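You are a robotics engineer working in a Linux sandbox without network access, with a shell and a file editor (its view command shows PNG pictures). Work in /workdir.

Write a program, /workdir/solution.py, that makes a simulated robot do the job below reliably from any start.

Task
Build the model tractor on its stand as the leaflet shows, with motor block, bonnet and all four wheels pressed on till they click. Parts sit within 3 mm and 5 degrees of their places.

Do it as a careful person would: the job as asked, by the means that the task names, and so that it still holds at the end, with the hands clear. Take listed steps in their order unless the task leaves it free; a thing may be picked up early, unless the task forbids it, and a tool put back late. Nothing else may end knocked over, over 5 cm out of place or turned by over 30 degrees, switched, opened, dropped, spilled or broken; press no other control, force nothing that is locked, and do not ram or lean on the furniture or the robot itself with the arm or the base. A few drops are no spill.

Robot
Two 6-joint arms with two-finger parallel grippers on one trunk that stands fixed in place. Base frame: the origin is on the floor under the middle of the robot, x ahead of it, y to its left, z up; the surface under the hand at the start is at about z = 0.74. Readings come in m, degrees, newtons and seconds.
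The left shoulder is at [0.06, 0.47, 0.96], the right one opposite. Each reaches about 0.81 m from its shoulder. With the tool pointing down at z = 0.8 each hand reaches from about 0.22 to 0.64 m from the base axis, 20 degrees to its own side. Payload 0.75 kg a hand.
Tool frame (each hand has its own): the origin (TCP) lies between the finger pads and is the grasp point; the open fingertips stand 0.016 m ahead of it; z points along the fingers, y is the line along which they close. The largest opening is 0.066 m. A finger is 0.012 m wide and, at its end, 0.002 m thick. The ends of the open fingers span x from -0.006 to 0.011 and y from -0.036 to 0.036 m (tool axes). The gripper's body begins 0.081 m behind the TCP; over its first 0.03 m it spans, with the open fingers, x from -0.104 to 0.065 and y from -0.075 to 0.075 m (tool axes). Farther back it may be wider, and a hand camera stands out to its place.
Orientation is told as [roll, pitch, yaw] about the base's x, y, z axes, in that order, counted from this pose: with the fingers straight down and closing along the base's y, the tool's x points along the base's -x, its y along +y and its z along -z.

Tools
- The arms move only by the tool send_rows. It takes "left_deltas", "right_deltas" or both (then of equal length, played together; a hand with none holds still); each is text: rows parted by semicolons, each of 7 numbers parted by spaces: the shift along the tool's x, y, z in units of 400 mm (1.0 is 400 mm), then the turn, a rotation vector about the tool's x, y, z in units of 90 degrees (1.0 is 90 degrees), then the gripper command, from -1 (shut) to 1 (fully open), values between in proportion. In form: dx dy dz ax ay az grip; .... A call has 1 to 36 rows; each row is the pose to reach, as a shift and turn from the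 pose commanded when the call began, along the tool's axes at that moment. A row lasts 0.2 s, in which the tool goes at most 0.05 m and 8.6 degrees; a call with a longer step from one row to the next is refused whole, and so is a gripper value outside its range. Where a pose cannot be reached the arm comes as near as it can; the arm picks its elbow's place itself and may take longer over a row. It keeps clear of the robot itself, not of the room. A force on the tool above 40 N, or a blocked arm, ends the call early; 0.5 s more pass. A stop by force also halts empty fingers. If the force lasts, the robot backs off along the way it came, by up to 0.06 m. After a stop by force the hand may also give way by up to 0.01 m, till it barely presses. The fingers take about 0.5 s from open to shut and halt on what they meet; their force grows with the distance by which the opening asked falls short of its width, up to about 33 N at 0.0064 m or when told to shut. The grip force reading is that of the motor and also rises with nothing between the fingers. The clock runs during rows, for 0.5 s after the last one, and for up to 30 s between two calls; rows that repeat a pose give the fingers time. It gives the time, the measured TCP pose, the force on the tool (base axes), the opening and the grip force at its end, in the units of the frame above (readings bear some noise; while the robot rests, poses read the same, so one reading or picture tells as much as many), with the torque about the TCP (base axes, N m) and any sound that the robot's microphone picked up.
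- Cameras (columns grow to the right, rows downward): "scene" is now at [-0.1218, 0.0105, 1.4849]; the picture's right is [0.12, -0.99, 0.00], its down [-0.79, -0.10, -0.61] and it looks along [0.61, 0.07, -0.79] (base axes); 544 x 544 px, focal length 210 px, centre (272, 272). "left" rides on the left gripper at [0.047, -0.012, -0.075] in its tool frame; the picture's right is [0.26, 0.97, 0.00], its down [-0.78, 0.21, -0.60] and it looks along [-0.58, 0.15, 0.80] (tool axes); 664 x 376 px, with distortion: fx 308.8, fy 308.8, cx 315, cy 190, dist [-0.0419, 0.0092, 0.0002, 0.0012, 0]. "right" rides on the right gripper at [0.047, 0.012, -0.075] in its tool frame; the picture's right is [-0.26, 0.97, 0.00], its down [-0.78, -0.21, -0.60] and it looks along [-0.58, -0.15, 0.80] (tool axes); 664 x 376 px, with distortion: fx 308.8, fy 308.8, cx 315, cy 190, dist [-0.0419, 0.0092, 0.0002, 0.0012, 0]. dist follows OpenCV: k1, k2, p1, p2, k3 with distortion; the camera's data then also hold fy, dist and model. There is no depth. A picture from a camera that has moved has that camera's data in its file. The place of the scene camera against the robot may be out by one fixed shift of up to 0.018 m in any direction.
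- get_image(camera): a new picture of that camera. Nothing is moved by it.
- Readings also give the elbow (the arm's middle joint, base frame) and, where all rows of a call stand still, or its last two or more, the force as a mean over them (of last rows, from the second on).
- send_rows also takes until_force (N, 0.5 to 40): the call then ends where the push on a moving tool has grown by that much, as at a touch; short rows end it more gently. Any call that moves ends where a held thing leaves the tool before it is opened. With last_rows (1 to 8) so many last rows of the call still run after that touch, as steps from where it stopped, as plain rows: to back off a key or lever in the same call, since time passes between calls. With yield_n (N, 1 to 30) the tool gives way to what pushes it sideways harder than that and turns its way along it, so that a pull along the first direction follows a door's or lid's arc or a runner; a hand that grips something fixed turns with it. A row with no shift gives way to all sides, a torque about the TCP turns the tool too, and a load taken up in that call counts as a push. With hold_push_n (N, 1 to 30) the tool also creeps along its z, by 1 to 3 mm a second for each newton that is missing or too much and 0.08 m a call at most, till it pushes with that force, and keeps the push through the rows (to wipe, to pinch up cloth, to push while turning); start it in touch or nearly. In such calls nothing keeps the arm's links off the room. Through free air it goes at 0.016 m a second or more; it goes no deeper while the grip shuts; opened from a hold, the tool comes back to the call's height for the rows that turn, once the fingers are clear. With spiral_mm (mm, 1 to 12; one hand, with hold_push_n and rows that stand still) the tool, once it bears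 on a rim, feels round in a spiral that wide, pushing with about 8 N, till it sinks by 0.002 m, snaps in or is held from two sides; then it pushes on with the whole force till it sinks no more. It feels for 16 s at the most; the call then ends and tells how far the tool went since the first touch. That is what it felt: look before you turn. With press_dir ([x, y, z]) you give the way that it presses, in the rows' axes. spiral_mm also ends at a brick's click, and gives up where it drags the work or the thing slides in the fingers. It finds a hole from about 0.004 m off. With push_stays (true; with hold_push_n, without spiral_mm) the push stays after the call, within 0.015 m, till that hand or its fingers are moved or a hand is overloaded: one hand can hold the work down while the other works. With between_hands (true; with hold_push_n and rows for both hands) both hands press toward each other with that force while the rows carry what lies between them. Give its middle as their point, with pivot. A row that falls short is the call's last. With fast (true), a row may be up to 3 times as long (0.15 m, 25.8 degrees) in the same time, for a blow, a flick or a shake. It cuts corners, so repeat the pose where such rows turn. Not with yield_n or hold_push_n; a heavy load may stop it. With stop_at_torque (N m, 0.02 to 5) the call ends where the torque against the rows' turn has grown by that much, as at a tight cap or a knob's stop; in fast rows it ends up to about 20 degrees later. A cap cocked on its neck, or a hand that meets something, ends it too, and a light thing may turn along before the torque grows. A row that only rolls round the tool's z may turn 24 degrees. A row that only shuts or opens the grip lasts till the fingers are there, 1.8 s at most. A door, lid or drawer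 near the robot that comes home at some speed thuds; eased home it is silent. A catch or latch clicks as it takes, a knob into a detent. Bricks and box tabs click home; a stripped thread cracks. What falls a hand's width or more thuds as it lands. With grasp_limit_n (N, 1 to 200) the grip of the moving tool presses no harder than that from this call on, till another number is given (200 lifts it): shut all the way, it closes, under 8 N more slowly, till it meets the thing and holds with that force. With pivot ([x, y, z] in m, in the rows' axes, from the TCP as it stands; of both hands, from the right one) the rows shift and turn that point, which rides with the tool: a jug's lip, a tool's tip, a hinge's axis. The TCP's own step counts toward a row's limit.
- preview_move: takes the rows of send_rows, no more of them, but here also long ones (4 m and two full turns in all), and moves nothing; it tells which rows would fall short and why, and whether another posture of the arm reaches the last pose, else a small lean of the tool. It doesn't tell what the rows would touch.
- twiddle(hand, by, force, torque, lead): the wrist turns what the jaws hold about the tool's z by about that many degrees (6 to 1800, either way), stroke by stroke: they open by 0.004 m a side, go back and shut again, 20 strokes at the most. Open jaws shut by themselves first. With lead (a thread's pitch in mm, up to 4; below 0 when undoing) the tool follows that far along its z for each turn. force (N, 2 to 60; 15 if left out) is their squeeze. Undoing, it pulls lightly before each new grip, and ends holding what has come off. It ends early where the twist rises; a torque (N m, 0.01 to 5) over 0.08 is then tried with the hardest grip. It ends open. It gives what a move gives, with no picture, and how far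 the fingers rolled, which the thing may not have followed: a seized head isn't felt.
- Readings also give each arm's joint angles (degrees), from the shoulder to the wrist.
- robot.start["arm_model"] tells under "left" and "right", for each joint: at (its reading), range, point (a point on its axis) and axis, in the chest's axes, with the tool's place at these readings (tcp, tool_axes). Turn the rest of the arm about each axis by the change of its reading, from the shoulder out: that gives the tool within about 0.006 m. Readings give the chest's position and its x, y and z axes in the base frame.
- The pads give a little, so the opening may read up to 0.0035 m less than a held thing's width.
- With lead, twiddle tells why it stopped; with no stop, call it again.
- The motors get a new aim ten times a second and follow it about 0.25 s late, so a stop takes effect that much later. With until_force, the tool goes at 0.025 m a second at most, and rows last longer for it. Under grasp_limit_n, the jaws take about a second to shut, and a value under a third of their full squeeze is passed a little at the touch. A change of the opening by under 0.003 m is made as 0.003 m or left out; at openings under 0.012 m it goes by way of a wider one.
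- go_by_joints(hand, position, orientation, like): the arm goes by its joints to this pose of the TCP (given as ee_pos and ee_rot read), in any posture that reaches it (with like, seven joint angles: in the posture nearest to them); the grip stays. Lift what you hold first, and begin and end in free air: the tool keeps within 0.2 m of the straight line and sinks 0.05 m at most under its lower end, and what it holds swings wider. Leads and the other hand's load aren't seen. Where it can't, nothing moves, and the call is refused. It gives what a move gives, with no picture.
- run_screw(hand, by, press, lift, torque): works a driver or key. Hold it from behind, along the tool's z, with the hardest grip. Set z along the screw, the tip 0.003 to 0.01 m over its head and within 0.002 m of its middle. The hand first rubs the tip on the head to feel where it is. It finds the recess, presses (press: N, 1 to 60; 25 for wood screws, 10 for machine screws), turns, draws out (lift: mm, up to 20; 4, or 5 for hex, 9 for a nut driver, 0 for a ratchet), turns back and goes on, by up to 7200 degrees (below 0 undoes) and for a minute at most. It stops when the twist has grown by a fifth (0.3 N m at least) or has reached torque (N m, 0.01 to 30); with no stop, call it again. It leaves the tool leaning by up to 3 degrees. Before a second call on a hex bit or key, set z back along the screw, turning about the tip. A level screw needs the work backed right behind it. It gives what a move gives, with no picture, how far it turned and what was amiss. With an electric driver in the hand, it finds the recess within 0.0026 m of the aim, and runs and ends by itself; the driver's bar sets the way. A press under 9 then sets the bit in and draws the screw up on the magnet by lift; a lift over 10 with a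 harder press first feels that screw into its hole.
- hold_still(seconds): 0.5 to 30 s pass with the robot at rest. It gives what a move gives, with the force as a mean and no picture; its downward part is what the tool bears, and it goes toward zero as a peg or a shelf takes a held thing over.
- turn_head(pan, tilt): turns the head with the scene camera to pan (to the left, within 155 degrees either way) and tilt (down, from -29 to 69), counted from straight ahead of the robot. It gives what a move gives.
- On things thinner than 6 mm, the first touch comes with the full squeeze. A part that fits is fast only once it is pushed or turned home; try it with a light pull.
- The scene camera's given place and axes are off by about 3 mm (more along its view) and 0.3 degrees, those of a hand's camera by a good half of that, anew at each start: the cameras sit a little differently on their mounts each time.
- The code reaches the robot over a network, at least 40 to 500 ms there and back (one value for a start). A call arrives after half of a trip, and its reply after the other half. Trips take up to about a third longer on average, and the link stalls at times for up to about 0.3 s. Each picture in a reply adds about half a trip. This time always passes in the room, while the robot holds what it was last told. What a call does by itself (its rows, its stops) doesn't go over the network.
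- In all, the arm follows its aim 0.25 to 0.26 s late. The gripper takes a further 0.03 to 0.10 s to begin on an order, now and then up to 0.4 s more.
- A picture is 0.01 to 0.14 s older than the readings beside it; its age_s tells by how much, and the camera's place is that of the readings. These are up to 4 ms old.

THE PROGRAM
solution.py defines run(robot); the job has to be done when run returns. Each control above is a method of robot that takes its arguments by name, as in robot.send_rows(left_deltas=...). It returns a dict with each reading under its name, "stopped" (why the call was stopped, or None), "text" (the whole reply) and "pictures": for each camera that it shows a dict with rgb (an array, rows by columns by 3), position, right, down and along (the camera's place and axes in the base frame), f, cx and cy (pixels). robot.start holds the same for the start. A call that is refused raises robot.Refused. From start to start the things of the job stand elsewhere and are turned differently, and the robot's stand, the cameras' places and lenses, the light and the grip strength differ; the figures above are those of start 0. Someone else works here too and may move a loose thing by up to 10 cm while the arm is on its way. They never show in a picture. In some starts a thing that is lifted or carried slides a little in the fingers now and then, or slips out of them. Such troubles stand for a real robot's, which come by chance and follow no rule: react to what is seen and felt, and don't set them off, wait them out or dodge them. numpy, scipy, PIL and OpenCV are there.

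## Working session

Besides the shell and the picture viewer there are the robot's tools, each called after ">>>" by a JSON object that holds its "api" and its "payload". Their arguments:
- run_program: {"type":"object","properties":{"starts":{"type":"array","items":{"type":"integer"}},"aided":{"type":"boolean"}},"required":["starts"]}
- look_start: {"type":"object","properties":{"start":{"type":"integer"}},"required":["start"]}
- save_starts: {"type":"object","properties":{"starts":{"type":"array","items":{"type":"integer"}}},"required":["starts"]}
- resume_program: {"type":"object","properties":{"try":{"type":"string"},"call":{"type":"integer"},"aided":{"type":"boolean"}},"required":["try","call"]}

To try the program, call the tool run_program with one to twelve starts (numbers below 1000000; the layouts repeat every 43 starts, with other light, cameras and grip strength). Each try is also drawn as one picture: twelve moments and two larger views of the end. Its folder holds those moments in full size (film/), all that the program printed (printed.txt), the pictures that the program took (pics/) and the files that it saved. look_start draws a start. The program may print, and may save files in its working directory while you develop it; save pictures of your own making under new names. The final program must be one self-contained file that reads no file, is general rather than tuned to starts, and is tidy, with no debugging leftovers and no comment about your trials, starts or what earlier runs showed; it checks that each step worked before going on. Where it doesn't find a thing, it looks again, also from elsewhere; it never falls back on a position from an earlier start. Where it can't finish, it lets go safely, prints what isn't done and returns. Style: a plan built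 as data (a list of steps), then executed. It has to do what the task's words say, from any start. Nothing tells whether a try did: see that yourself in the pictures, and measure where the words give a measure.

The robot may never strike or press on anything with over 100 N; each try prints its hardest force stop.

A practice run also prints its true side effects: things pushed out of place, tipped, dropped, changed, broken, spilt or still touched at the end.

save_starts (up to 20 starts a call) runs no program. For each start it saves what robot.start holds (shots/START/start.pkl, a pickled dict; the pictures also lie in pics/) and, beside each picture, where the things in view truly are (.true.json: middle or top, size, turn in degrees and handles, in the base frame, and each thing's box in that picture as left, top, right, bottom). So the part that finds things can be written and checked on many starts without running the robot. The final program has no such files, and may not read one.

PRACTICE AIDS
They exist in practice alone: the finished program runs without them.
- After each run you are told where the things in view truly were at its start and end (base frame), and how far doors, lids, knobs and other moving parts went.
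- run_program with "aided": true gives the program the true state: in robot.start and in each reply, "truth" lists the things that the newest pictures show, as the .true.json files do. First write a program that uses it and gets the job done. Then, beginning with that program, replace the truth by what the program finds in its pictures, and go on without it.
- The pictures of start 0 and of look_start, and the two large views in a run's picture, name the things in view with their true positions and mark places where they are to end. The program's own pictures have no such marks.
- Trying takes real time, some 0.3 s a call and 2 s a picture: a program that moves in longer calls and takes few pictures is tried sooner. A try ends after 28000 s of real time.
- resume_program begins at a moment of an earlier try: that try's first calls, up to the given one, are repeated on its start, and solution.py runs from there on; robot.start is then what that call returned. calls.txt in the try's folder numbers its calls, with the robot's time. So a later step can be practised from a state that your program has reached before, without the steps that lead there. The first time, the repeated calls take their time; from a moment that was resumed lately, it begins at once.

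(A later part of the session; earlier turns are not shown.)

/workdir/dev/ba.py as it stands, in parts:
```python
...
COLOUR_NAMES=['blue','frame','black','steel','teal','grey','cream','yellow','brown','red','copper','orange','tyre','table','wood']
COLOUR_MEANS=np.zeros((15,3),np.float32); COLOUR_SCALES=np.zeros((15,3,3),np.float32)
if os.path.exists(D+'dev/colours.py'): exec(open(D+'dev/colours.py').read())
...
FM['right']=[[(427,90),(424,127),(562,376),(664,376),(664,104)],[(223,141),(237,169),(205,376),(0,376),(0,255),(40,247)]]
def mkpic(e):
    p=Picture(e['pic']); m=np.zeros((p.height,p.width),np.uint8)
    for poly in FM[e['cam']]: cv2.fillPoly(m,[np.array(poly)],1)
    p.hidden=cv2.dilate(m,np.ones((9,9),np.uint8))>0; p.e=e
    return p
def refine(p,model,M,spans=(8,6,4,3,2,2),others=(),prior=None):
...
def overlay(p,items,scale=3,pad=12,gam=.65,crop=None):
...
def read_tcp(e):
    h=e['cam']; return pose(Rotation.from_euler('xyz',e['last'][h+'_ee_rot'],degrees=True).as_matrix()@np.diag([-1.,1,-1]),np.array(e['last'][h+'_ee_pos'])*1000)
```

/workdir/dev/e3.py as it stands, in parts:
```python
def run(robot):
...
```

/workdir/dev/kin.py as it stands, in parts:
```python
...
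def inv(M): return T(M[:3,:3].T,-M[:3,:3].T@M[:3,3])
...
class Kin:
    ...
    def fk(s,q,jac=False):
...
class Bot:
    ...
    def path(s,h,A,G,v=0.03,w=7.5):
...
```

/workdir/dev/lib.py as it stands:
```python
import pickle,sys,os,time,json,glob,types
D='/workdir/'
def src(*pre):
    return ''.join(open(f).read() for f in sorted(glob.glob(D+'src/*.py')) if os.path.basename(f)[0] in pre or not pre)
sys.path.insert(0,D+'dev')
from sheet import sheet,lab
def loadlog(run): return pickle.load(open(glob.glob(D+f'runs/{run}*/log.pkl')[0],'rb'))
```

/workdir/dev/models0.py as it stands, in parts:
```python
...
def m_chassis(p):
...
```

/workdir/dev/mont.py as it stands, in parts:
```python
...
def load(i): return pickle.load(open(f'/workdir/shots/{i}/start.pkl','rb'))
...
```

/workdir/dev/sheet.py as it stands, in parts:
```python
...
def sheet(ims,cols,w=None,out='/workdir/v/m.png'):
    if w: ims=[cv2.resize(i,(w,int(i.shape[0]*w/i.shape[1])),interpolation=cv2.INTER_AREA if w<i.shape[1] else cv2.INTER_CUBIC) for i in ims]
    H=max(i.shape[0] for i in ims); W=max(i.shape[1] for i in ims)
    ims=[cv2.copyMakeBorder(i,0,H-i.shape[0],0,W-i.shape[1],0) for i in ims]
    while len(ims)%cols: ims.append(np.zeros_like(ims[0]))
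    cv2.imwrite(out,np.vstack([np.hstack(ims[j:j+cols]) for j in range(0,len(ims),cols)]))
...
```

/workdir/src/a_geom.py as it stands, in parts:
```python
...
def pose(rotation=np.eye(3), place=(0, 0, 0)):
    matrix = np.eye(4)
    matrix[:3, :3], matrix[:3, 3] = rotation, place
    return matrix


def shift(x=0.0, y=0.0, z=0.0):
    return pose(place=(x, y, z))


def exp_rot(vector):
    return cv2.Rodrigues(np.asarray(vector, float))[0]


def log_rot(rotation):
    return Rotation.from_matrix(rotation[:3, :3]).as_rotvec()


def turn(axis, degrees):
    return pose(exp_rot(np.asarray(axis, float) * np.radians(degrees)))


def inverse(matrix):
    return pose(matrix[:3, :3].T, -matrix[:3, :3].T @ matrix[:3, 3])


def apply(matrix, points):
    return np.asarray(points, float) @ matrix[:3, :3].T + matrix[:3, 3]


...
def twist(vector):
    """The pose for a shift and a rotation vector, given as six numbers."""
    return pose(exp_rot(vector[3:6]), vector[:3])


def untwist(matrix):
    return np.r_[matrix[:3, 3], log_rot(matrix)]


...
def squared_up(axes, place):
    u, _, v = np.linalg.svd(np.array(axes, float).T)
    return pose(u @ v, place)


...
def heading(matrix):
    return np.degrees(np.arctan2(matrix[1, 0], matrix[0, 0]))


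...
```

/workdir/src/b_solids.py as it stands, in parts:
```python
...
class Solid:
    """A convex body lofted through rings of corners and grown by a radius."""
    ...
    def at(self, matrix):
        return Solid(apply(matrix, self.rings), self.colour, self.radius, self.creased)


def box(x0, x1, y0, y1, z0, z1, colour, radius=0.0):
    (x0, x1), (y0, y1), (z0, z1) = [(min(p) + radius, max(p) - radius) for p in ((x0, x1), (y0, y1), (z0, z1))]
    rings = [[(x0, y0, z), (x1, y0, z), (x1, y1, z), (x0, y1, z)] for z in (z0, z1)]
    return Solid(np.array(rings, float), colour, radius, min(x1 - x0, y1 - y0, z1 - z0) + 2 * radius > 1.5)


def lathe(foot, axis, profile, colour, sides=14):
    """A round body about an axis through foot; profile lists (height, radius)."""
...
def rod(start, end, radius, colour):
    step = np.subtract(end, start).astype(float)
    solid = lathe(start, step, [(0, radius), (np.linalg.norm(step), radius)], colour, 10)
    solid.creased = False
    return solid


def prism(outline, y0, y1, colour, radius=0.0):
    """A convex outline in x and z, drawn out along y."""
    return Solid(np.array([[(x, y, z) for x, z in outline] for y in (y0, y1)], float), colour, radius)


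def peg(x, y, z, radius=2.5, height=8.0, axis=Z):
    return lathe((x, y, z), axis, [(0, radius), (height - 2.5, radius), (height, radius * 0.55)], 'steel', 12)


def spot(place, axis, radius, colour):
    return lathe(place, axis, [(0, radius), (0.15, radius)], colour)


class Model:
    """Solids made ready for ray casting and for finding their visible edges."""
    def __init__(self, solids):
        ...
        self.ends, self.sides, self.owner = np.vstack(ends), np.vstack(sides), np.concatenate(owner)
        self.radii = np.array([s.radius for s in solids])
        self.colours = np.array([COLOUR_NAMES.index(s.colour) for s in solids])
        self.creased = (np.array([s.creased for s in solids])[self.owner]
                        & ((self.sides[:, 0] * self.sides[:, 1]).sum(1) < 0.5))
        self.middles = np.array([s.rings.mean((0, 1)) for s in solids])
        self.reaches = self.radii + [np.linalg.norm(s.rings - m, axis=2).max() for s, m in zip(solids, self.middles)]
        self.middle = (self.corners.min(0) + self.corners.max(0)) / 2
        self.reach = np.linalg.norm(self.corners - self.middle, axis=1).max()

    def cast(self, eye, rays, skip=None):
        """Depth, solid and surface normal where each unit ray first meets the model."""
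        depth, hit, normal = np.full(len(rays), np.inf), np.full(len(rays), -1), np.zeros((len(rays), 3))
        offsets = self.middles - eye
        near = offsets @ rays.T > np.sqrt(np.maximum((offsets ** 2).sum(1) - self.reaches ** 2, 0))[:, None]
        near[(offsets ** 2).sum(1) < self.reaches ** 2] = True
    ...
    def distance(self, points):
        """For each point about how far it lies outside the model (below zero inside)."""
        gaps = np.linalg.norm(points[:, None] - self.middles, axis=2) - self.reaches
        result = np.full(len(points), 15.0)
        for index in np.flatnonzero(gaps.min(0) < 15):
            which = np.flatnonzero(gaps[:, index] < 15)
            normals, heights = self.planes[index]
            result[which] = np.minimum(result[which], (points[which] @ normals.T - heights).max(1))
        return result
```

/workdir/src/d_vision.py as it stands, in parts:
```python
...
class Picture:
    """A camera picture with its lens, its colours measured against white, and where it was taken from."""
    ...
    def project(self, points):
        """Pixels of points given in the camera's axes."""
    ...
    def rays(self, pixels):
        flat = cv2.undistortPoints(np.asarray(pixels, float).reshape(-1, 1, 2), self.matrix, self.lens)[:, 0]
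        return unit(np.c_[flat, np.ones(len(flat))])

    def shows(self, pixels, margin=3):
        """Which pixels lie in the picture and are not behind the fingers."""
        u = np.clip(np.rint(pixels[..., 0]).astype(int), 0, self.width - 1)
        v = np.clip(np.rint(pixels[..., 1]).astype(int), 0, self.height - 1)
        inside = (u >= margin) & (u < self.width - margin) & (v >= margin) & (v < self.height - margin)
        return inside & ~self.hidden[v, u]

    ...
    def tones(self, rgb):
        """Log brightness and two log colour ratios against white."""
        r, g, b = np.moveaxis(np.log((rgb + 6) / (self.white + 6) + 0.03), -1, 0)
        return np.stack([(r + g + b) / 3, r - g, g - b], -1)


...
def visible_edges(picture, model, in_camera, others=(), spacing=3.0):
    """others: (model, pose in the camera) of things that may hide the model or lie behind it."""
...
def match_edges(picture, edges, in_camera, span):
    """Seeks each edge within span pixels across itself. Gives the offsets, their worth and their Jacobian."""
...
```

```bash
cd /workdir; cat > dev/f3.py <<'E'
exec(open('/workdir/dev/ba.py').read())
import kin
from scipy.optimize import least_squares
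P,V=pickle.load(open('dev/chassis_fit.pkl','rb'))
np.set_printoptions(precision=2,suppress=True,linewidth=170)
for run in('006_start25','006_start6'):
  st=pickle.load(open(f'shots/{run[9:]}/start.pkl','rb'))
  for h in('left','right'):
    K=kin.Kin(st['arm_model'][h],np.array(st['chest position'])); S=[]
    for e,M,W,r in V:
        if r!=run or e['cam']!=h: continue
        p=Picture(e['pic']); tcp=read_tcp(e); q=np.radians(np.array(e['last'][h+'_joint angles'])[[0,1,3,4,5,6]])
        F,J=K.fk(q,True); J[:3]*=1000
        cmd=e['cmd'][h].copy(); cmd[:3,3]*=1000
        lag=np.linalg.solve(J,np.r_[cmd[:3,3]-tcp[:3,3],log_rot(cmd@inverse(tcp))])
        true=W@inverse(M)@inverse(p.read_pose)@tcp
        # gravity torque proxy: mass at the wrist and at the hand
        def tq(pt,upto): 
            t=(J[:3].T+np.cross(J[3:].T,pt-tcp[:3,3]))[:,2]/1000; t[upto:]=0; return t
        g=tq(apply(tcp,[0,0,-120]),6)+tq(apply(tcp,[0,0,-260]),3)
        S.append((tcp,true,J,g,lag,W,inverse(tcp)@p.read_pose))
    def fit(use):
        def res(x):
            o=[]
            for tcp,true,J,g,lag,W,mt in S:
                dq=x[:6]+x[6:12]*g+x[12:18]*np.tanh(lag/0.002)
                d=J@np.radians(dq); A=tcp.copy(); A[:3,3]+=d[:3]; A[:3,:3]=exp_rot(d[3:])@A[:3,:3]
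                c=shift(*W[:3,3]); A=c@twist(np.r_[x[18:21],np.radians(x[21:24])])@inverse(c)@A@twist(np.r_[x[24:27],np.radians(x[27:30])])
                o.append(np.r_[true[:3,3]-A[:3,3],np.degrees(log_rot(true@inverse(A)))*3])
            return np.r_[np.ravel(o),x*.3/use]
        x=least_squares(res,np.zeros(30),loss='soft_l1').x; r=res(x)[:-30].reshape(-1,6)
        print(run,h,len(S),'rms',np.sqrt((r**2).mean(0))/[1,1,1,3,3,3]); return x
    z=1e-4
    x=fit(np.r_[[3]*6,[z]*12,.5,.5,z,z,z,.3,[1.5]*3,[.2]*3]); print('   off',x[:6],'mount',x[24:])
    x=fit(np.r_[[3]*6,[3]*6,[z]*6,.5,.5,z,z,z,.3,[1.5]*3,[.2]*3]); print('   off',x[:6],'sag',x[6:12],'mount',x[24:])
    x=fit(np.r_[[3]*6,[3]*6,[.3]*6,[5]*3,[2]*3,[5]*3,[3]*3]); print('   off',x[:6],'sag',x[6:12],'lash',x[12:18],'\n   base',x[18:24],'mount',x[24:])
E
time python3 dev/f3.py
```

```text
006_start25 left 8 rms [0.31 0.77 0.26 0.14 0.13 0.12]
   off [ 0.5   0.77 -0.72 -3.77  2.52 -0.02] mount [ 1.27  0.6  -1.89 -0.1  -0.19 -0.01]
006_start25 left 8 rms [0.24 0.77 0.32 0.14 0.13 0.14]
   off [ 0.58  0.4   0.71 -3.79  2.72  0.04] sag [ 0.   -0.53  3.18 -0.18 -1.44  0.02] mount [ 1.09  0.47 -1.43 -0.07 -0.2   0.01]
006_start25 left 8 rms [0.15 0.39 0.18 0.1  0.1  0.08]
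   off [ 0.57  0.1   0.54 -3.58  2.2   1.1 ] sag [ 0.   -0.44  0.97  1.68 -0.66 -0.  ] lash [-0.02 -0.07 -0.11 -0.22 -0.09 -0.1 ] 
   base [ 5.32 -5.8   2.48  0.04 -0.37 -0.66] mount [ 1.31  0.   -1.16 -0.05 -0.12  0.89]
006_start25 right 15 rms [0.43 0.42 0.58 0.29 0.23 0.16]
   off [ 0.69 -0.16  0.19 -0.7  -1.84  2.83] mount [ 1.3  -2.71 -2.33  0.15 -0.05  0.09]
006_start25 right 15 rms [0.47 0.45 0.4  0.28 0.17 0.16]
   off [ 0.69 -1.09  0.84 -0.72 -1.85  2.87] sag [ 0.   -0.62  0.67 -7.01  0.13  0.02] mount [ 1.3  -2.69 -1.32  0.14 -0.1   0.09]
006_start25 right 15 rms [0.29 0.36 0.28 0.22 0.12 0.14]
   off [ 0.47 -1.43  1.26 -0.84 -1.91 -1.11] sag [-0.   -0.62  2.22 -2.06 -3.9   0.  ] lash [ 0.01  0.   -0.   -0.12 -0.03 -0.12] 
   base [-6.45 -3.7  -4.81 -0.65  0.62 -0.3 ] mount [ 1.65 -2.84  0.34  0.17 -0.2   3.93]
006_start6 left 13 rms [0.38 0.2  0.32 0.15 0.1  0.04]
   off [-0.35 -0.13 -0.11  2.73 -1.23  0.59] mount [-0.45 -0.22 -1.32 -0.15 -0.13  0.06]
006_start6 left 13 rms [0.36 0.21 0.34 0.15 0.1  0.04]
   off [-0.37 -0.19 -0.14  2.74 -1.24  0.58] sag [-0.    0.01 -0.19 -2.   -1.23 -0.01] mount [-0.42 -0.23 -1.11 -0.15 -0.14  0.05]
006_start6 left 13 rms [0.22 0.16 0.13 0.14 0.08 0.05]
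   off [-0.54  0.03 -0.06  2.86 -1.22  0.24] sag [ 0.    0.04  0.49 -1.25 -1.41 -0.  ] lash [ 0.02  0.01  0.    0.03 -0.    0.  ] 
   base [-3.61  5.71  0.08  0.19 -0.11 -0.07] mount [-0.54 -0.34 -0.98 -0.11 -0.17 -0.34]
006_start6 right 13 rms [0.26 0.27 0.29 0.28 0.12 0.07]
   off [-0.7  -0.25  0.    1.29  1.7   1.69] mount [ 3.51  0.55 -3.81  0.22  0.06  0.  ]
006_start6 right 13 rms [0.25 0.26 0.25 0.28 0.12 0.07]
   off [-0.7  -0.5   0.49  1.29  1.73  1.69] sag [ 0.   -0.29  1.09  1.32 -2.68  0.  ] mount [ 3.58  0.53 -3.8   0.22  0.08  0.  ]
006_start6 right 13 rms [0.21 0.23 0.22 0.27 0.13 0.06]
   off [-0.62 -0.34  0.53  1.27  1.61  1.55] sag [-0.   -0.14  1.28  1.03 -4.83  0.  ] lash [-0.    0.01  0.01 -0.01  0.03  0.02] 
   base [ 0.63 -0.24  0.24 -0.22  0.14  0.16] mount [ 3.58  0.56 -2.9   0.23  0.01  0.2 ]
real	0m32.642s
user	0m32.151s
sys	0m0.231s
```

```bash
cd /workdir
cat >> dev/models0.py <<'E'

def m_motor(p):
    s=[box(p.x0,p.x1,-p.w,p.w,0,p.h,'grey',p.r),box(p.hx0,p.hx1,-p.hw,p.hw,p.h-2,p.hh,'grey',p.r),
       peg(p.pf,0,p.hh,p.pfr,p.ph),peg(p.pb,0,p.hh,p.pbr,p.ph),
       spot((p.sf,0,0),-Z,p.sfr,'black'),spot((p.sb,0,0),-Z,p.sbr,'black'),
       rod((p.m0,p.my,p.mz),(p.m1,p.my,p.mz),p.mr,'copper'),
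       rod((p.k0,p.ky,p.kz),(p.k1,p.ky,p.kz),p.kr,'black'),rod((p.cx,p.cy,p.c0),(p.cx,p.cy,p.c1),p.cr,'cream')]
    s+=[rod((x,p.my,p.mz),(x,p.my,p.mz1),p.mr2,'copper') for x in np.linspace(p.m0+1.5,p.m1-1.5,4)]
    return s
P_motor=dict(x0=-29,x1=29,w=12,h=22,r=1.2,hx0=-26,hx1=26,hw=10,hh=30,pf=16,pb=-16,pfr=3.5,pbr=2.5,ph=8,sf=18.2,sb=-18.2,sfr=4.2,sbr=2.7,m0=-21,m1=21,my=12.5,mz=19,mr=1.6,mz1=26,mr2=1.2,k0=-23,k1=-8,ky=11,kz=7,kr=3,cx=16,cy=11.5,c0=3,c1=13,cr=2.5)
def m_grille(p):
    s=[box(p.x0,p.x1,-p.w,p.w,0,p.h,'cream',p.r),box(p.x1,p.x1+p.bt,-p.bw,p.bw,p.b0,p.b1,'bars')]
    s+=[lathe((p.l0,k*p.ly,p.lz),X,[(0,p.lr0),(p.l1*.55,p.lr1),(p.l1,p.lr2)],'black') for k in(1,-1)]
    return s
P_grille=dict(x0=-7.5,x1=7.5,w=15,h=30,r=1.2,bt=.8,bw=12.5,b0=3,b1=27,l0=1,ly=18,lz=20,lr0=1.5,lr1=3.2,lr2=3.5,l1=6)
def m_dash(p):
    a=np.array([-np.sin(p.a/30),0,np.cos(p.a/30)]); f=np.array([p.cx,0,p.h])
    s=[box(p.x0,p.x1,-p.w,p.w,0,p.h,'teal',p.r),box(p.x0-.4,p.x0,-p.gw,p.gw,p.g0,p.g1,'bars'),
       lathe(f,a,[(-2,p.cr0),(p.cl,p.cr)],'black'),peg(*(f+a*p.cl),p.pr,p.ph,a),
       lathe((p.fx,p.fy,p.h),Z,[(0,p.fr),(p.fh,p.fr)],'steel')]
    return s
P_dash=dict(x0=-11,x1=11,w=15,h=30,r=1.8,gw=11,g0=18,g1=27,cx=-5,a=13,cr0=4,cr=4,cl=6,pr=2.5,ph=8,fx=5,fy=-8,fr=2.3,fh=1.6)
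def m_bonnet(p):
    def ring(x,w,h,r): return [(x,w,0)]+[(x,w-r+r*np.cos(t),h-r+r*np.sin(t)) for t in np.radians([0,30,60,90])]+[(x,-w+r+r*np.cos(t),h-r+r*np.sin(t)) for t in np.radians([90,120,150,180])]+[(x,-w,0)]
    rs=[ring(p.x0,p.w,p.h,p.r),ring(p.x1-p.n,p.w,p.h,p.r),ring(p.x1-p.n*.5,p.w-p.nw*.134,p.h-p.nh*.134,p.r),ring(p.x1-p.n*.134,p.w-p.nw*.5,p.h-p.nh*.5,p.r*.8),ring(p.x1,p.w-p.nw,p.h-p.nh,p.r*.5)]
    s=[Solid(np.array(rs),'teal'),peg(p.ax,p.ay,p.h,2.5,p.ph),peg(p.ex,p.ey,p.h,2.5,p.ph)]
    return s
P_bonnet=dict(x0=-40.5,x1=40.5,w=16.3,h=14,r=6,n=6,nw=5,nh=5,ax=-13,ay=-4,ex=22,ey=4,ph=8)
def m_seat(p):
    return [box(p.bx0,p.bx1,-p.bw,p.bw,0,p.z0,'black',p.br),box(p.x0,p.x1,-p.w,p.w,p.z0,p.z1,'brown',p.r),
       box(-p.t,p.t,-p.kw,p.kw,0,p.kh,'brown',p.kr).at(shift(p.kx,0,p.kz)@turn(Y,-p.ka*3))]
P_seat=dict(bx0=-11,bx1=11,bw=8,z0=12,br=.8,x0=-13,x1=14,w=15,z1=17.5,r=2,t=2.2,kw=14.5,kh=16,kr=1.8,kx=-11.5,kz=19,ka=0)
def m_ballast(p):
    return [box(-p.l,p.l,y-p.t,y+p.t,0,p.h,'yellow',p.r) for y in np.linspace(-p.w+p.t,p.w-p.t,6)]+[box(-p.cl,p.cl,-p.w+1,p.w-1,0,p.ch,'yellow')]+[spot((0,k*6.7,0),-Z,2.8,'black') for k in(1,-1)]
P_ballast=dict(l=9,t=2.3,h=18,r=.6,w=17,cl=7.5,ch=15)
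def m_mudguard(p):
    def arc(r,t): return (r*np.sin(t),p.cz+r*np.cos(t))
    ts=np.linspace(-p.a/40,p.a/40,9)
    s=[box(-p.l,p.l,p.y0,p.y1,0,p.h,'teal',p.r),prism([arc(p.R-p.t,t) for t in ts]+[(p.fl,p.fz),(-p.fl,p.fz)],p.y1,p.y2,'teal'),
       lathe((0,p.ly,p.cz+p.R),Z,[(0,p.lr),(p.lh,p.lr)],'orange')]
    s+=[prism([arc(p.R-p.t,a),arc(p.R,a),arc(p.R,b),arc(p.R-p.t,b)],p.y1,p.y3,'teal') for a,b in zip(ts,ts[1:])]
    return s
P_mudguard=dict(l=14,y0=-7,y1=7,h=13,r=1,y2=9,y3=25,R=46,t=2,cz=-14,a=26,fl=12,fz=0,ly=16,lr=2.2,lh=2)
def m_roll(p):
    c=[(p.y0,p.h-1),(p.y0,p.z1),(p.y1,p.z2),(p.y1,p.z3-p.c),(p.y1-p.c*.293,p.z3-p.c*.293),(p.y1-p.c,p.z3)]
    c=c+[(-y,z) for y,z in c[::-1]]
    return [box(-p.l,p.l,-p.w,p.w,0,p.h,'black',.6)]+[rod((0,*a),(0,*b),p.r,'black') for a,b in zip(c,c[1:])]
P_roll=dict(l=5,w=21,h=11,y0=17,z1=32,y1=22.5,z2=44,z3=77.5,c=6,r=2.5)
def m_steering(p):
    c=[(p.R*np.cos(t),p.R*np.sin(t),p.z) for t in np.linspace(0,2*np.pi,21)]
    return [lathe((0,0,0),Z,[(0,p.hr),(p.hh,p.hr2)],'black',16)]+[rod(a,b,p.r,'black') for a,b in zip(c,c[1:])]
P_steering=dict(R=14.5,z=15.4,r=1.6,hr=5.3,hr2=5.3,hh=12)
def m_air(p):
    return [lathe((0,0,0),Z,[(0,p.r),(p.h,p.r)],'red',18),lathe((0,0,0),Z,[(p.h,p.r1),(p.h1,p.r2),(p.h2,p.r3),(p.h3,2)],'red',18)]
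P_air=dict(r=5.8,h=14,r1=8,h1=19,r2=8,h2=21,r3=5.5,h3=22)
def m_exhaust(p):
    return [lathe((0,0,0),Z,[(0,p.r),(p.h,p.r),(p.h1,p.r1)],'pipe',16),lathe((0,0,0),Z,[(p.h1,p.r1),(p.h2,p.r1)],'pipe')]
P_exhaust=dict(r=5.8,h=28,h1=31,r1=2.7,h2=48)
def m_wheel(p):
    # axis Z, socket face at z=0, tyre towards +z
    return [lathe((0,0,0),Z,[(0,p.r0),(p.b,p.R),(p.w-p.b,p.R),(p.w,p.r0)],'tyre',40),spot((0,0,0),-Z,p.rim,'cream',32),spot((0,0,p.w),Z,p.rim2,'cream',32),spot((0,0,p.hz-.2),-Z,p.hr,'black')]
P_rear=dict(r0=37,b=2,R=40.5,w=22,rim=26,rim2=26,hz=0,hr=3.2)
P_front=dict(r0=20.5,b=2.5,R=23.3,w=14,rim=15,rim2=15,hz=0,hr=3.2)
E
sed -i "s/^def spot(place, axis, radius, colour):/def spot(place, axis, radius, colour, sides=14):/; s/(0.15, radius)\], colour)/(0.15, radius)], colour, sides)/" src/b_solids.py
sed -i "s/^COLOUR_NAMES=.*/COLOUR_NAMES=['blue','frame','black','steel','teal','grey','cream','yellow','brown','red','copper','orange','tyre','bars','pipe','table','wood']/; s/zeros((15,3/zeros((17,3/g" dev/ba.py
cat > dev/f4.py <<'E'
# true camera poses for all survey pictures -> dev/survey.pkl
exec(open('/workdir/dev/ba.py').read())
import kin
from scipy.optimize import least_squares
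P,V=pickle.load(open('dev/chassis_fit.pkl','rb')); out=[]
for n in(25,6):
  st=pickle.load(open(f'shots/{n}/start.pkl','rb'))
  for h in('left','right'):
    K=kin.Kin(st['arm_model'][h],np.array(st['chest position']))
    def prep(e):
        q=np.radians(np.array(e['last'][h+'_joint angles'])[[0,1,3,4,5,6]]); tcp=read_tcp(e); p=e['pic']
        return q,tcp,inverse(tcp)@squared_up([p['right'],p['down'],p['along']],np.array(p['position'])*1000)
    def cam(x,q,tcp,mt):
        A=kin.inv(K.fk(q))@K.fk(q+np.radians(x[:6])); A[:3,3]*=1000
        return tcp@A@twist(np.r_[x[6:9],np.radians(x[9:12])])@mt
    S=[(prep(e),W@inverse(M),W) for e,M,W,r in V if r==f'006_start{n}' and e['cam']==h]
    def res(x): return np.r_[np.ravel([untwist(inverse(c@shift(z=120))@shift(*W[:3,3])@turn(Z,x[12])@shift(*-W[:3,3])@cam(x,*a)@shift(z=120))*[1,1,1,170,170,170] for a,c,W in S]),x*.3/np.r_[[.6,.5,.5,3,3,3],[2]*3,[.2]*3,.3]]
    x=least_squares(res,np.zeros(13),loss='soft_l1').x
    for r in('006','007'):
        for i,e in enumerate(loadlog(f'{r}_start{n}')):
            if e['cam']==h: e['true_cam']=cam(x,*prep(e)); e['id']=f'{r}.{n}:{i}'; e['n']=n; out.append(e)
pickle.dump(out,open('dev/survey.pkl','wb'))
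E
python3 dev/f4.py
cat > dev/f5.py <<'E'
exec(open('/workdir/dev/ba.py').read())
S=pickle.load(open('dev/survey.pkl','rb'))
FIT=json.load(open('dev/fit.json')) if os.path.exists('dev/fit.json') else {}
KINDS={'motor':('motor',m_motor,P_motor),'grille':('grille',m_grille,P_grille),'dash':('dash',m_dash,P_dash),'bonnet':('bonnet',m_bonnet,P_bonnet),'seat':('seat',m_seat,P_seat),'ballast':('ballast',m_ballast,P_ballast),'mudguard':('mudguard',m_mudguard,P_mudguard),'roll':('roll',m_roll,P_roll),'steering':('steering',m_steering,P_steering),'air':('air',m_air,P_air),'exhaust':('exhaust',m_exhaust,P_exhaust),'rear':('rear',m_wheel,P_rear),'front':('front tr',m_wheel,P_front)}
def multi(ps,m,W,spans):
    for span in spans:
        A=[]
        for p in ps:
            M=inverse(p.pose)@W; E=visible_edges(p,m,M,spacing=2.5)
            if len(E.points)>10: d,w,J=match_edges(p,E,M,span); A.append((d,w*E.trust,J,E.trust))
        d,w,J,t=(np.concatenate(a) for a in zip(*A)); x=np.zeros(6)
        for it in range(5):
            r=d-J@x; ww=w/(1+(r/max(1,span/2/(1+it)))**2)**2
            x=np.linalg.solve((J.T*ww)@J+np.diag([.5]*3+[200]*3),(J.T*ww)@d)
        W=W@twist(x)
    return W,(w*np.exp(-r*r/4)).sum()/t.sum()
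def views_of(kind,m):
    key=KINDS[kind][0]; groups={}
    for e in S:
        for t in e['truth']:
            if key in t['name'] and (t['tilt']==0 or kind in('motor','rear','front') and t['tilt']==90):
                c=np.array(t['centre'])*1000; q=apply(inverse(e['true_cam']),c)
                if q[2]<50 or np.linalg.norm(q)>235: continue
                p=mkpic(e); p.pose=e['true_cam']; 
                ring=p.project(q+np.array([[1,0,0],[-1,0,0],[0,1,0],[0,-1,0],[0,0,0]])*m.reach*.7)
                if p.shows(ring).all() and abs(q[0]/q[2])<1 and abs(q[1]/q[2])<.7: groups.setdefault((e['n'],tuple(c)),(t,[]))[1].append(p)
    out=[]
    for (n,c),(t,ps) in groups.items():
        if kind=='motor': Rs=[turn(Z,t['yaw']+a)@turn(X,90) for a in(0,90,180,270)]
        elif kind in('rear','front'): Rs=[turn(Z,t['yaw'])@turn(X,-90*np.sign(c[1]))]
        elif kind=='mudguard': Rs=[turn(Z,t['yaw']+a) for a in(90,-90)]
        else: Rs=[turn(Z,t['yaw']-90)]
        W,s=max((multi(ps,m,shift(*c)@R@shift(*-m.middle),(10,8,6,4,3)) for R in Rs),key=lambda a:a[1])
        print(kind,n,len(ps),'%.2f'%s,np.round(apply(W,m.middle)-c,1),np.round(heading(W)-t['yaw']),end=' | ')
        out+=[[p,refine(p,m,inverse(p.pose)@W,(4,3,3))[0]] for p in ps]
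    return out
if __name__=='__main__':
  ims=[]
  for kind in sys.argv[1].split(','):
    _,fn,P=KINDS[kind]; m=Model(fn(NS(**P))); v=views_of(kind,m); print()
    v.sort(key=lambda a:a[1][2,3]); pickle.dump([(a[0].e['id'],a[1]) for a in v],open(f'dev/views_{kind}.pkl','wb'))
    ims+=[lab(overlay(v[i][0],[(m,v[i][1])],325),v[i][0].e['id'][2:]) for i in np.linspace(0,min(len(v)-1,9),int(sys.argv[2])).astype(int)]
  sheet(ims,6)
E
time python3 dev/f5.py motor,grille,dash,bonnet,seat,ballast,mudguard,roll,steering,exhaust,rear,front 3
```

```text
motor 25 3 0.35 [-1.8 -1.   0.7] 89.0 | motor 6 1 0.41 [ 0.8 -2.  -0.5] -181.0 | 
grille 25 8 0.37 [-0.2 -2.   0.1] -91.0 | grille 6 6 0.41 [-2.  -0.7  1.5] 269.0 | 
dash 25 3 0.38 [-0.7 -0.8 -3.8] -91.0 | dash 6 6 0.48 [-2.3  0.8  1.8] -92.0 | 
bonnet 25 6 0.24 [0.3 0.4 0.9] 270.0 | 
seat 25 7 0.35 [1.  0.8 1.5] -91.0 | seat 6 3 0.45 [-1.2 -1.7  0.2] -91.0 | 
ballast 25 6 0.43 [-0.2  2.6 -0.4] -89.0 | ballast 6 11 0.49 [-1.5  0.7  0.8] -91.0 | 
mudguard 25 5 0.35 [1.2 1.1 3.5] 270.0 | mudguard 6 9 0.35 [-1.   3.1  2.6] -91.0 | mudguard 6 7 0.37 [-0.1 -0.1  2.8] -91.0 | 
roll 25 8 0.35 [ 0.8  0.7 -0.1] 270.0 | roll 6 9 0.35 [-1.4  0.2 -0.5] 270.0 | 
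steering 25 12 0.34 [1.1 1.9 1.2] -90.0 | steering 6 9 0.42 [-1.3 -0.6  1.4] -88.0 | 
exhaust 25 1 0.32 [2.  0.7 0.9] 268.0 | exhaust 6 6 0.39 [-1.2 -1.   1.2] 272.0 | 
rear 25 6 0.30 [-0.1  1.4 -0.2] 1.0 | rear 25 11 0.45 [2.2 2.2 1.7] -5.0 | rear 6 6 0.43 [-0.8 -1.3  1.4] -2.0 | rear 6 9 0.44 [-1.2 -0.4  1. ] -5.0 | 
front 25 8 0.39 [ 0.8  1.  -0.5] -1.0 | front 6 6 0.47 [-2.4  0.   1.7] -2.0 | 
real	0m19.620s
user	0m19.104s
sys	0m0.548s
```

View /workdir/v/m.png

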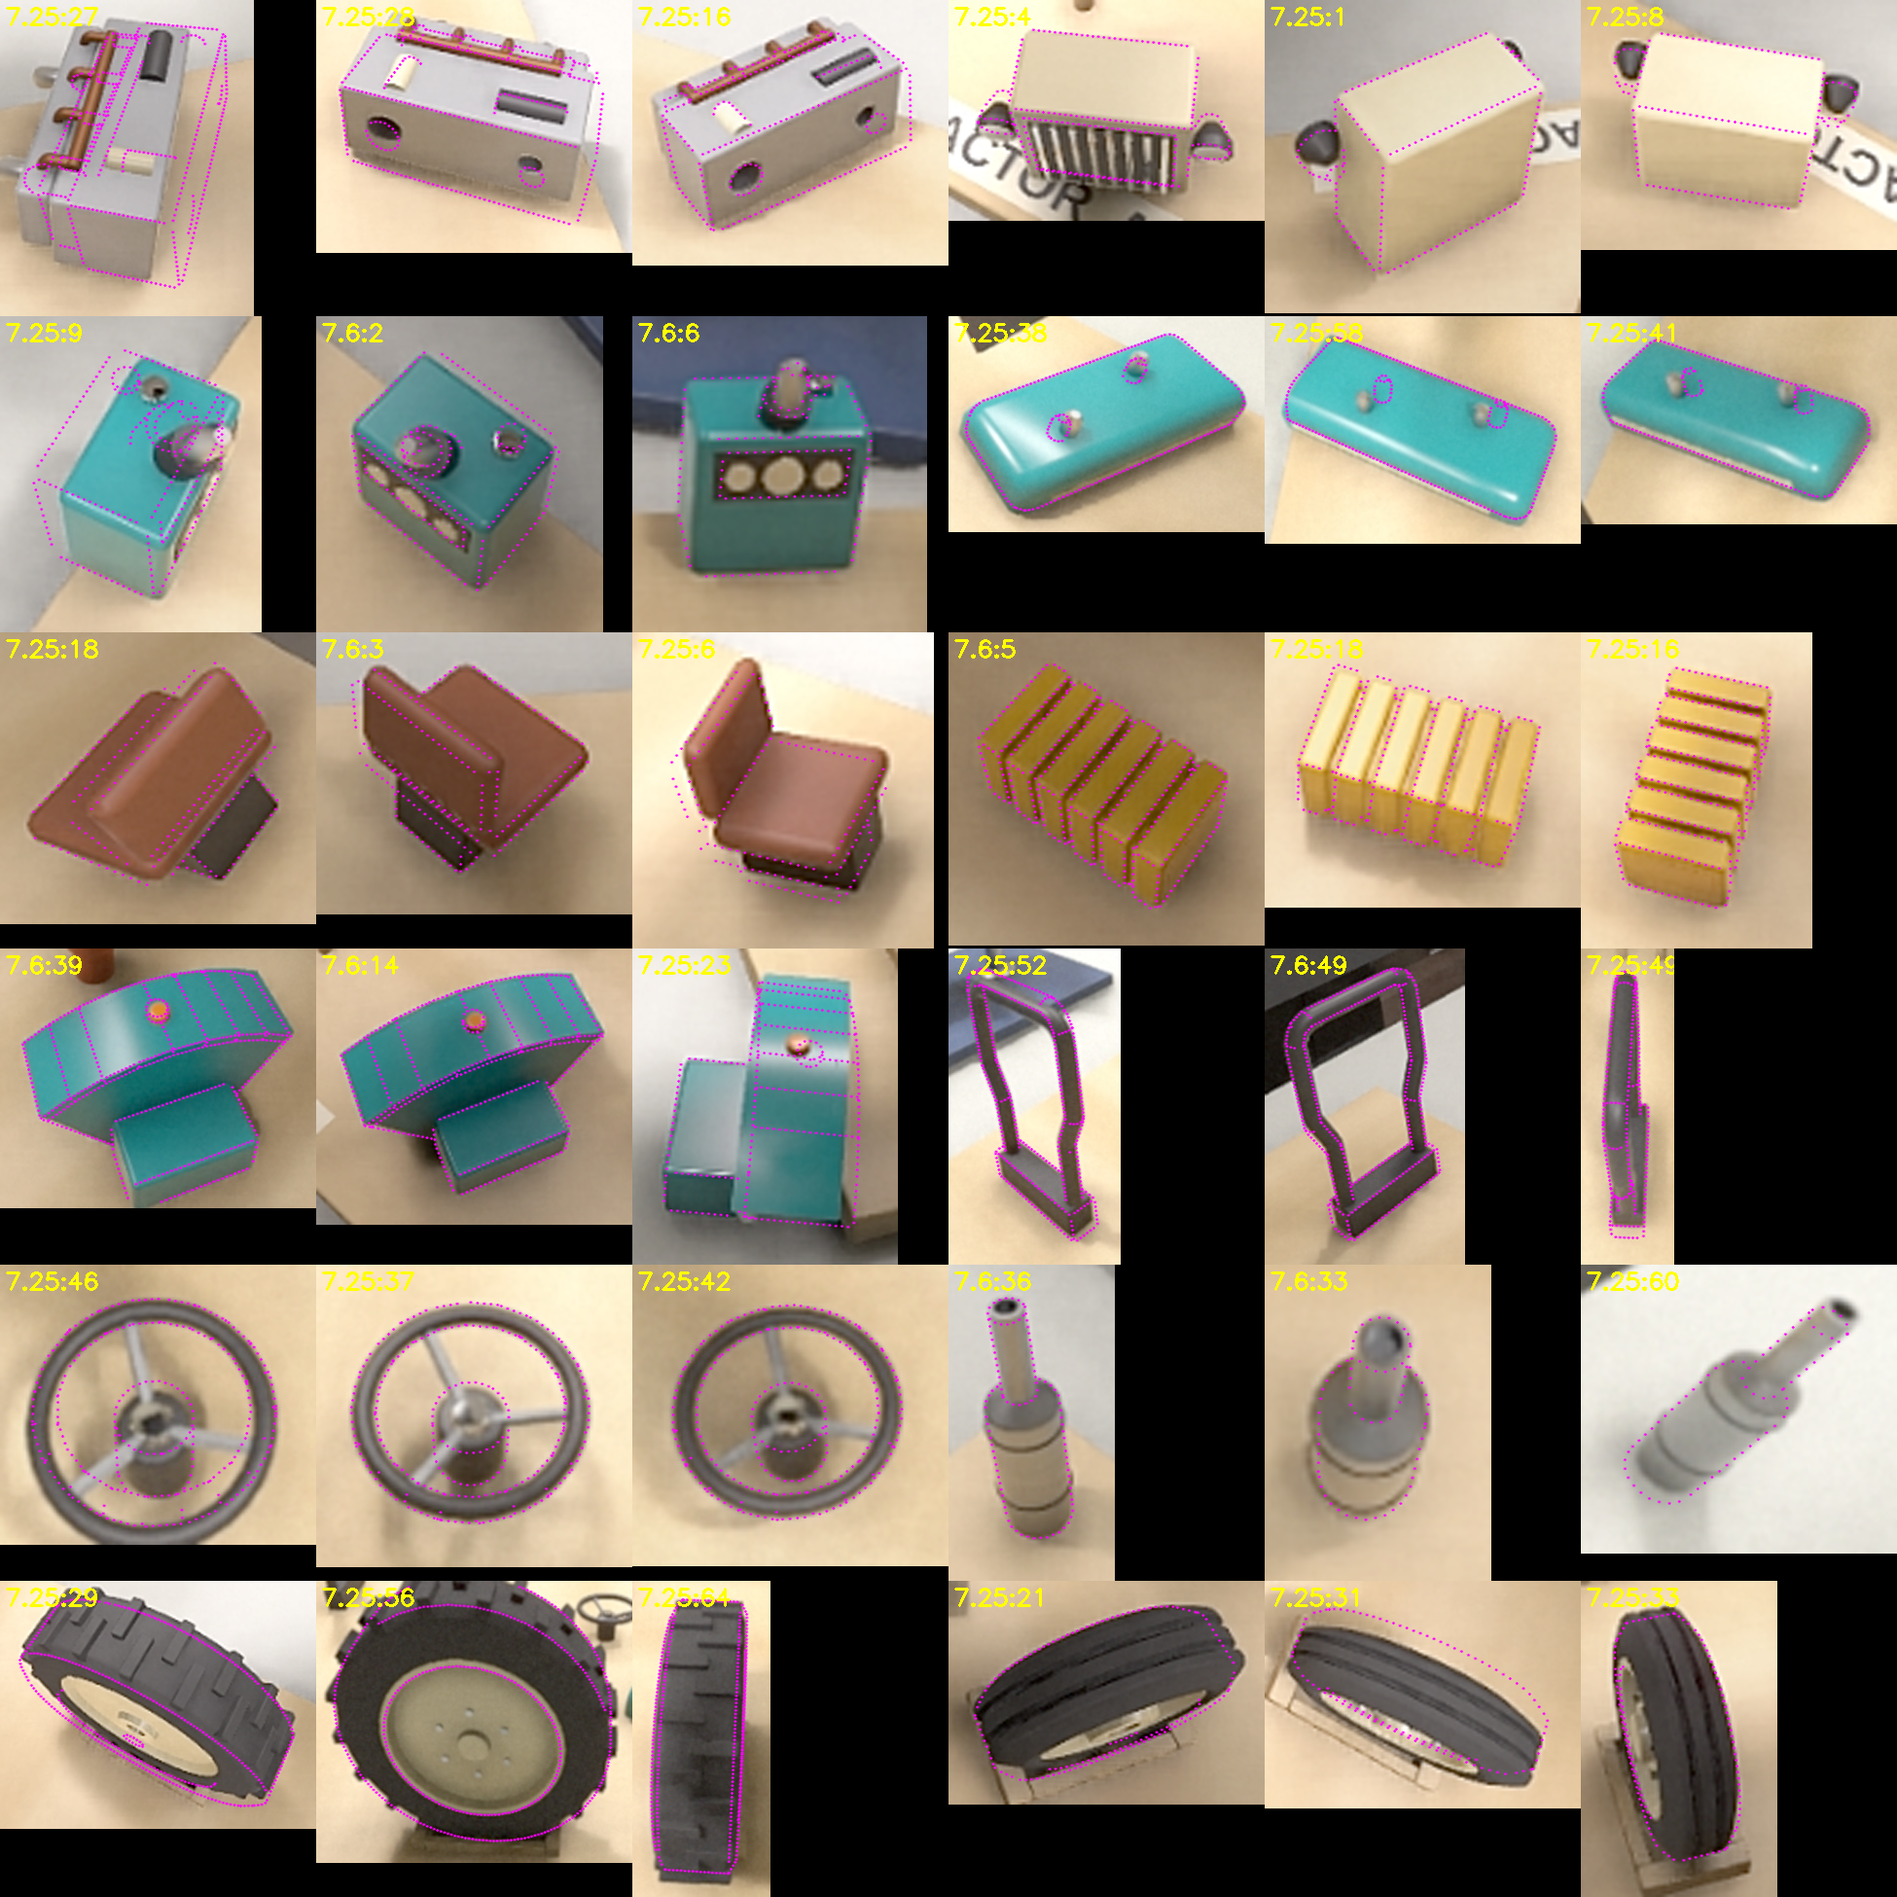

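```bash
cd /workdir; python3 - <<'E'
s=open('src/b_solids.py').read()
s=s.replace("""        self.reach = np.linalg.norm(self.corners - self.middle, axis=1).max()
""","""        self.reach = np.linalg.norm(self.corners - self.middle, axis=1).max()
        sharp = np.flatnonzero(self.creased)
        for side in (0, 1):
            beside = (self.corners[self.ends[sharp]].mean(1) - self.sides[sharp, 1 - side] * 0.3
                      + self.sides[sharp, side] * (0.2 + self.radii[self.owner[sharp], None]))
            self.creased[sharp[self.distance(beside) < 0]] = False
""")
open('src/b_solids.py','w').write(s)
s=open('dev/ba.py').read()
s=s.replace("p.e=e\n","p.e=e\n    if 'true_cam' in e: p.pose=e['true_cam']; p.white=white_of(p,CAST.get((e['n'],e['cam'])))\n")
s=s.replace("def mkpic(e):",'''CAST=pickle.load(open(D+'dev/cast.pkl','rb')) if os.path.exists(D+'dev/cast.pkl') else {}
def ground(p):
    g=np.mgrid[4:p.height:8,4:p.width:8][::-1].reshape(2,-1).T; r=p.rays(g)@p.pose[:3,:3].T
    q=p.pose[:3,3]+r*((745-p.pose[2,3])/np.minimum(r[:,2],-.01))[:,None]
    k=p.shows(g)&(q[:,0]>270)&(q[:,0]<640)&(abs(q[:,1])<480)
    return p.rgb[g[k,1],g[k,0]]
def white_of(p,cast):
    if cast is None: return p.white
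    c=ground(p)/cast; c=c[c[:,0]>0.4*np.percentile(c[:,0],90)]
    return (cast*np.percentile(c[:,0],60)).astype(np.float32)
def mkpic(e):''')
open('dev/ba.py','w').write(s)
E
cat > dev/f6.py <<'E'
exec(open('/workdir/dev/f5.py').read().split("if __name__")[0])
np.set_printoptions(precision=2,suppress=True,linewidth=170)
if not CAST:
  for n in(25,6):
    for h in('left','right'):
        c=np.vstack([ground(mkpic(e)) for e in S if e['n']==n and e['cam']==h]); c=c[(c.max(1)<250)&(c[:,0]>120)]
        w=np.log(c[:,0]/c[:,2]); lo=np.percentile(w,10); print(n,h,np.histogram(w,np.arange(-.2,.8,.05))[0]*100//len(w))
        k=np.median((c/c.mean(1)[:,None])[w<lo+.12],0); CAST[n,h]=k; print(k)
  pickle.dump(CAST,open('dev/cast.pkl','wb'))
E_={e['id']:e for e in S}; pix={}
def collect(p,m,M):
    uv=p.project(apply(M,m.corners)); lo=np.maximum(uv.min(0),0).astype(int); hi=np.minimum(uv.max(0),[663,375]).astype(int)
    g=np.mgrid[lo[1]:hi[1],lo[0]:hi[0]][::-1].transpose(1,2,0); I=inverse(M)
    hit=m.cast(I[:3,3],p.rays(g)@I[:3,:3].T)[1].reshape(g.shape[:2]); lab_=np.where((hit>=0)&p.shows(g),m.colours[hit],-1)
    for c in np.unique(lab_):
        if c<0: continue
        k=cv2.erode((lab_==c).astype(np.uint8),np.ones((4,4),np.uint8))>0
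        t=p.tones(p.rgb[g[k][:,1],g[k][:,0]])
        if len(t): pix.setdefault(c,[]).append(t[np.random.randint(len(t),size=min(200,len(t)))])
for kind,(_,fn,P) in KINDS.items():
    if not os.path.exists(f'dev/views_{kind}.pkl'): continue
    m=Model(fn(NS(**{**P,**FIT.get(kind,{})})))
    for i,M in pickle.load(open(f'dev/views_{kind}.pkl','rb')): collect(mkpic(E_[i]),m,M)
P,V=pickle.load(open('dev/chassis_fit.pkl','rb')); m=Model(m_chassis(NS(**{**P,'pr':0.})))
for e in S:
    if e['id'].startswith('006') and int(e['id'].split(':')[1])%3==0:
        p=mkpic(e); M=[v[1] for v in V if np.array_equal(v[0]['pic']['position'],e['pic']['position'])]
        if M: collect(p,m,M[0])
for e in S[::3]:
    p=mkpic(e); t=p.tones(ground(p)); t=t[(t[:,0]>-1.1)]; w=t[:,1]+t[:,2]
    pix.setdefault(15,[]).append(t[abs(w)<.15][::5]); pix.setdefault(16,[]).append(t[(w>.25)&(w<.8)][::5])
for c in sorted(pix):
    t=np.vstack(pix[c]); q=np.percentile(t,[16,50,84],axis=0); print(COLOUR_NAMES[c].ljust(8),len(t),q[1],(q[2]-q[0])/2,np.corrcoef(t.T)[[0,0,1],[1,2,2]])
E
python3 dev/f5.py air 1; python3 dev/f6.py
```

```text
air 25 11 0.31 [1.1 1.  0.6] -86.0 | air 6 6 0.39 [-1.1  0.1  1.2] 269.0 | 
25 left [ 0  0  0  0  5 29  2  0  1  2  3  5 11 14 11  6  2  0  0]
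[1.03 1.   0.97]
25 right [ 0  0  0  0  3 29 11  0  0  0  1  3  8 14 12  8  2  0  0]
[1.03 1.02 0.95]
6 left [ 0  0  0  0  0 22  8  1  0  0  0  0  2 20 21 14  4  0  0]
[1.04 1.   0.95]
6 right [ 0  0  0  0  0 30  9  1  0  0  0  0  7 16 17 10  3  0  0]
[1.04 1.01 0.95]/workdir/dev/f6.py:7: RuntimeWarning: divide by zero encountered in divide
  w=np.log(c[:,0]/c[:,2]); lo=np.percentile(w,10); print(n,h,np.histogram(w,np.arange(-.2,.8,.05))[0]*100//len(w))
Traceback (most recent call last):
  File "/workdir/dev/f6.py", line 22, in <module>
    m=Model(fn(NS(**{**P,**FIT.get(kind,{})})))
  File "<string>", line 177, in __init__
  File "<string>", line 224, in distance
ValueError: zero-size array to reduction operation minimum which has no identity
```

```bash
cd /workdir; sed -i 's/np.flatnonzero(gaps.min(0) < 15)/np.flatnonzero((gaps < 15).any(0))/' src/b_solids.py; python3 dev/f5.py air 1 >/dev/null; python3 dev/f6.py
```

```text
blue     2800 [-0.67 -0.09 -0.26] [0.37 0.04 0.05] [0.31 0.2  0.85]
frame    2800 [-0.62 -0.   -0.06] [0.4  0.01 0.01] [-0.18 -0.46  0.22]
black    13359 [-1.09  0.06  0.01] [0.5  0.07 0.12] [-0.3  -0.4   0.57]
steel    4068 [-0.72  0.01 -0.02] [0.48 0.17 0.06] [0.11 0.12 0.35]
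teal     7200 [-0.88 -0.87 -0.05] [0.34 0.45 0.06] [ 0.2  -0.43  0.6 ]
grey     800 [-0.57  0.09  0.09] [0.39 0.07 0.12] [-0.61 -0.6   0.93]
cream    11170 [-0.42  0.11  0.25] [0.42 0.04 0.08] [-0.55 -0.44  0.8 ]
yellow   3400 [-0.63  0.29  0.86] [0.45 0.08 0.36] [-0.91 -0.74  0.75]
brown    2000 [-1.04  0.5   0.28] [0.33 0.07 0.1 ] [-0.2  -0.53  0.54]
red      3400 [-0.87  0.83  0.55] [0.29 0.1  0.17] [-0.5  -0.65  0.84]
copper   503 [-0.82  0.08 -0.01] [0.7  0.28 0.24] [-0.84 -0.76  0.96]
orange   538 [-0.65  0.48  0.61] [0.31 0.17 0.35] [-0.3  -0.42  0.82]
tyre     9200 [-1.48  0.05 -0.01] [0.32 0.04 0.06] [-0.32 -0.12  0.61]
bars     2460 [-1.07  0.16  0.27] [0.65 0.08 0.15] [-0.3  -0.57  0.69]
pipe     1400 [-0.67  0.08  0.1 ] [0.21 0.07 0.12] [-0.13 -0.12  0.96]
table    7642 [-0.05  0.   -0.  ] [0.27 0.01 0.02] [-0.18  0.11  0.24]
wood     9785 [-0.18  0.15  0.24] [0.19 0.02 0.04] [-0.49 -0.39  0.4 ]
```

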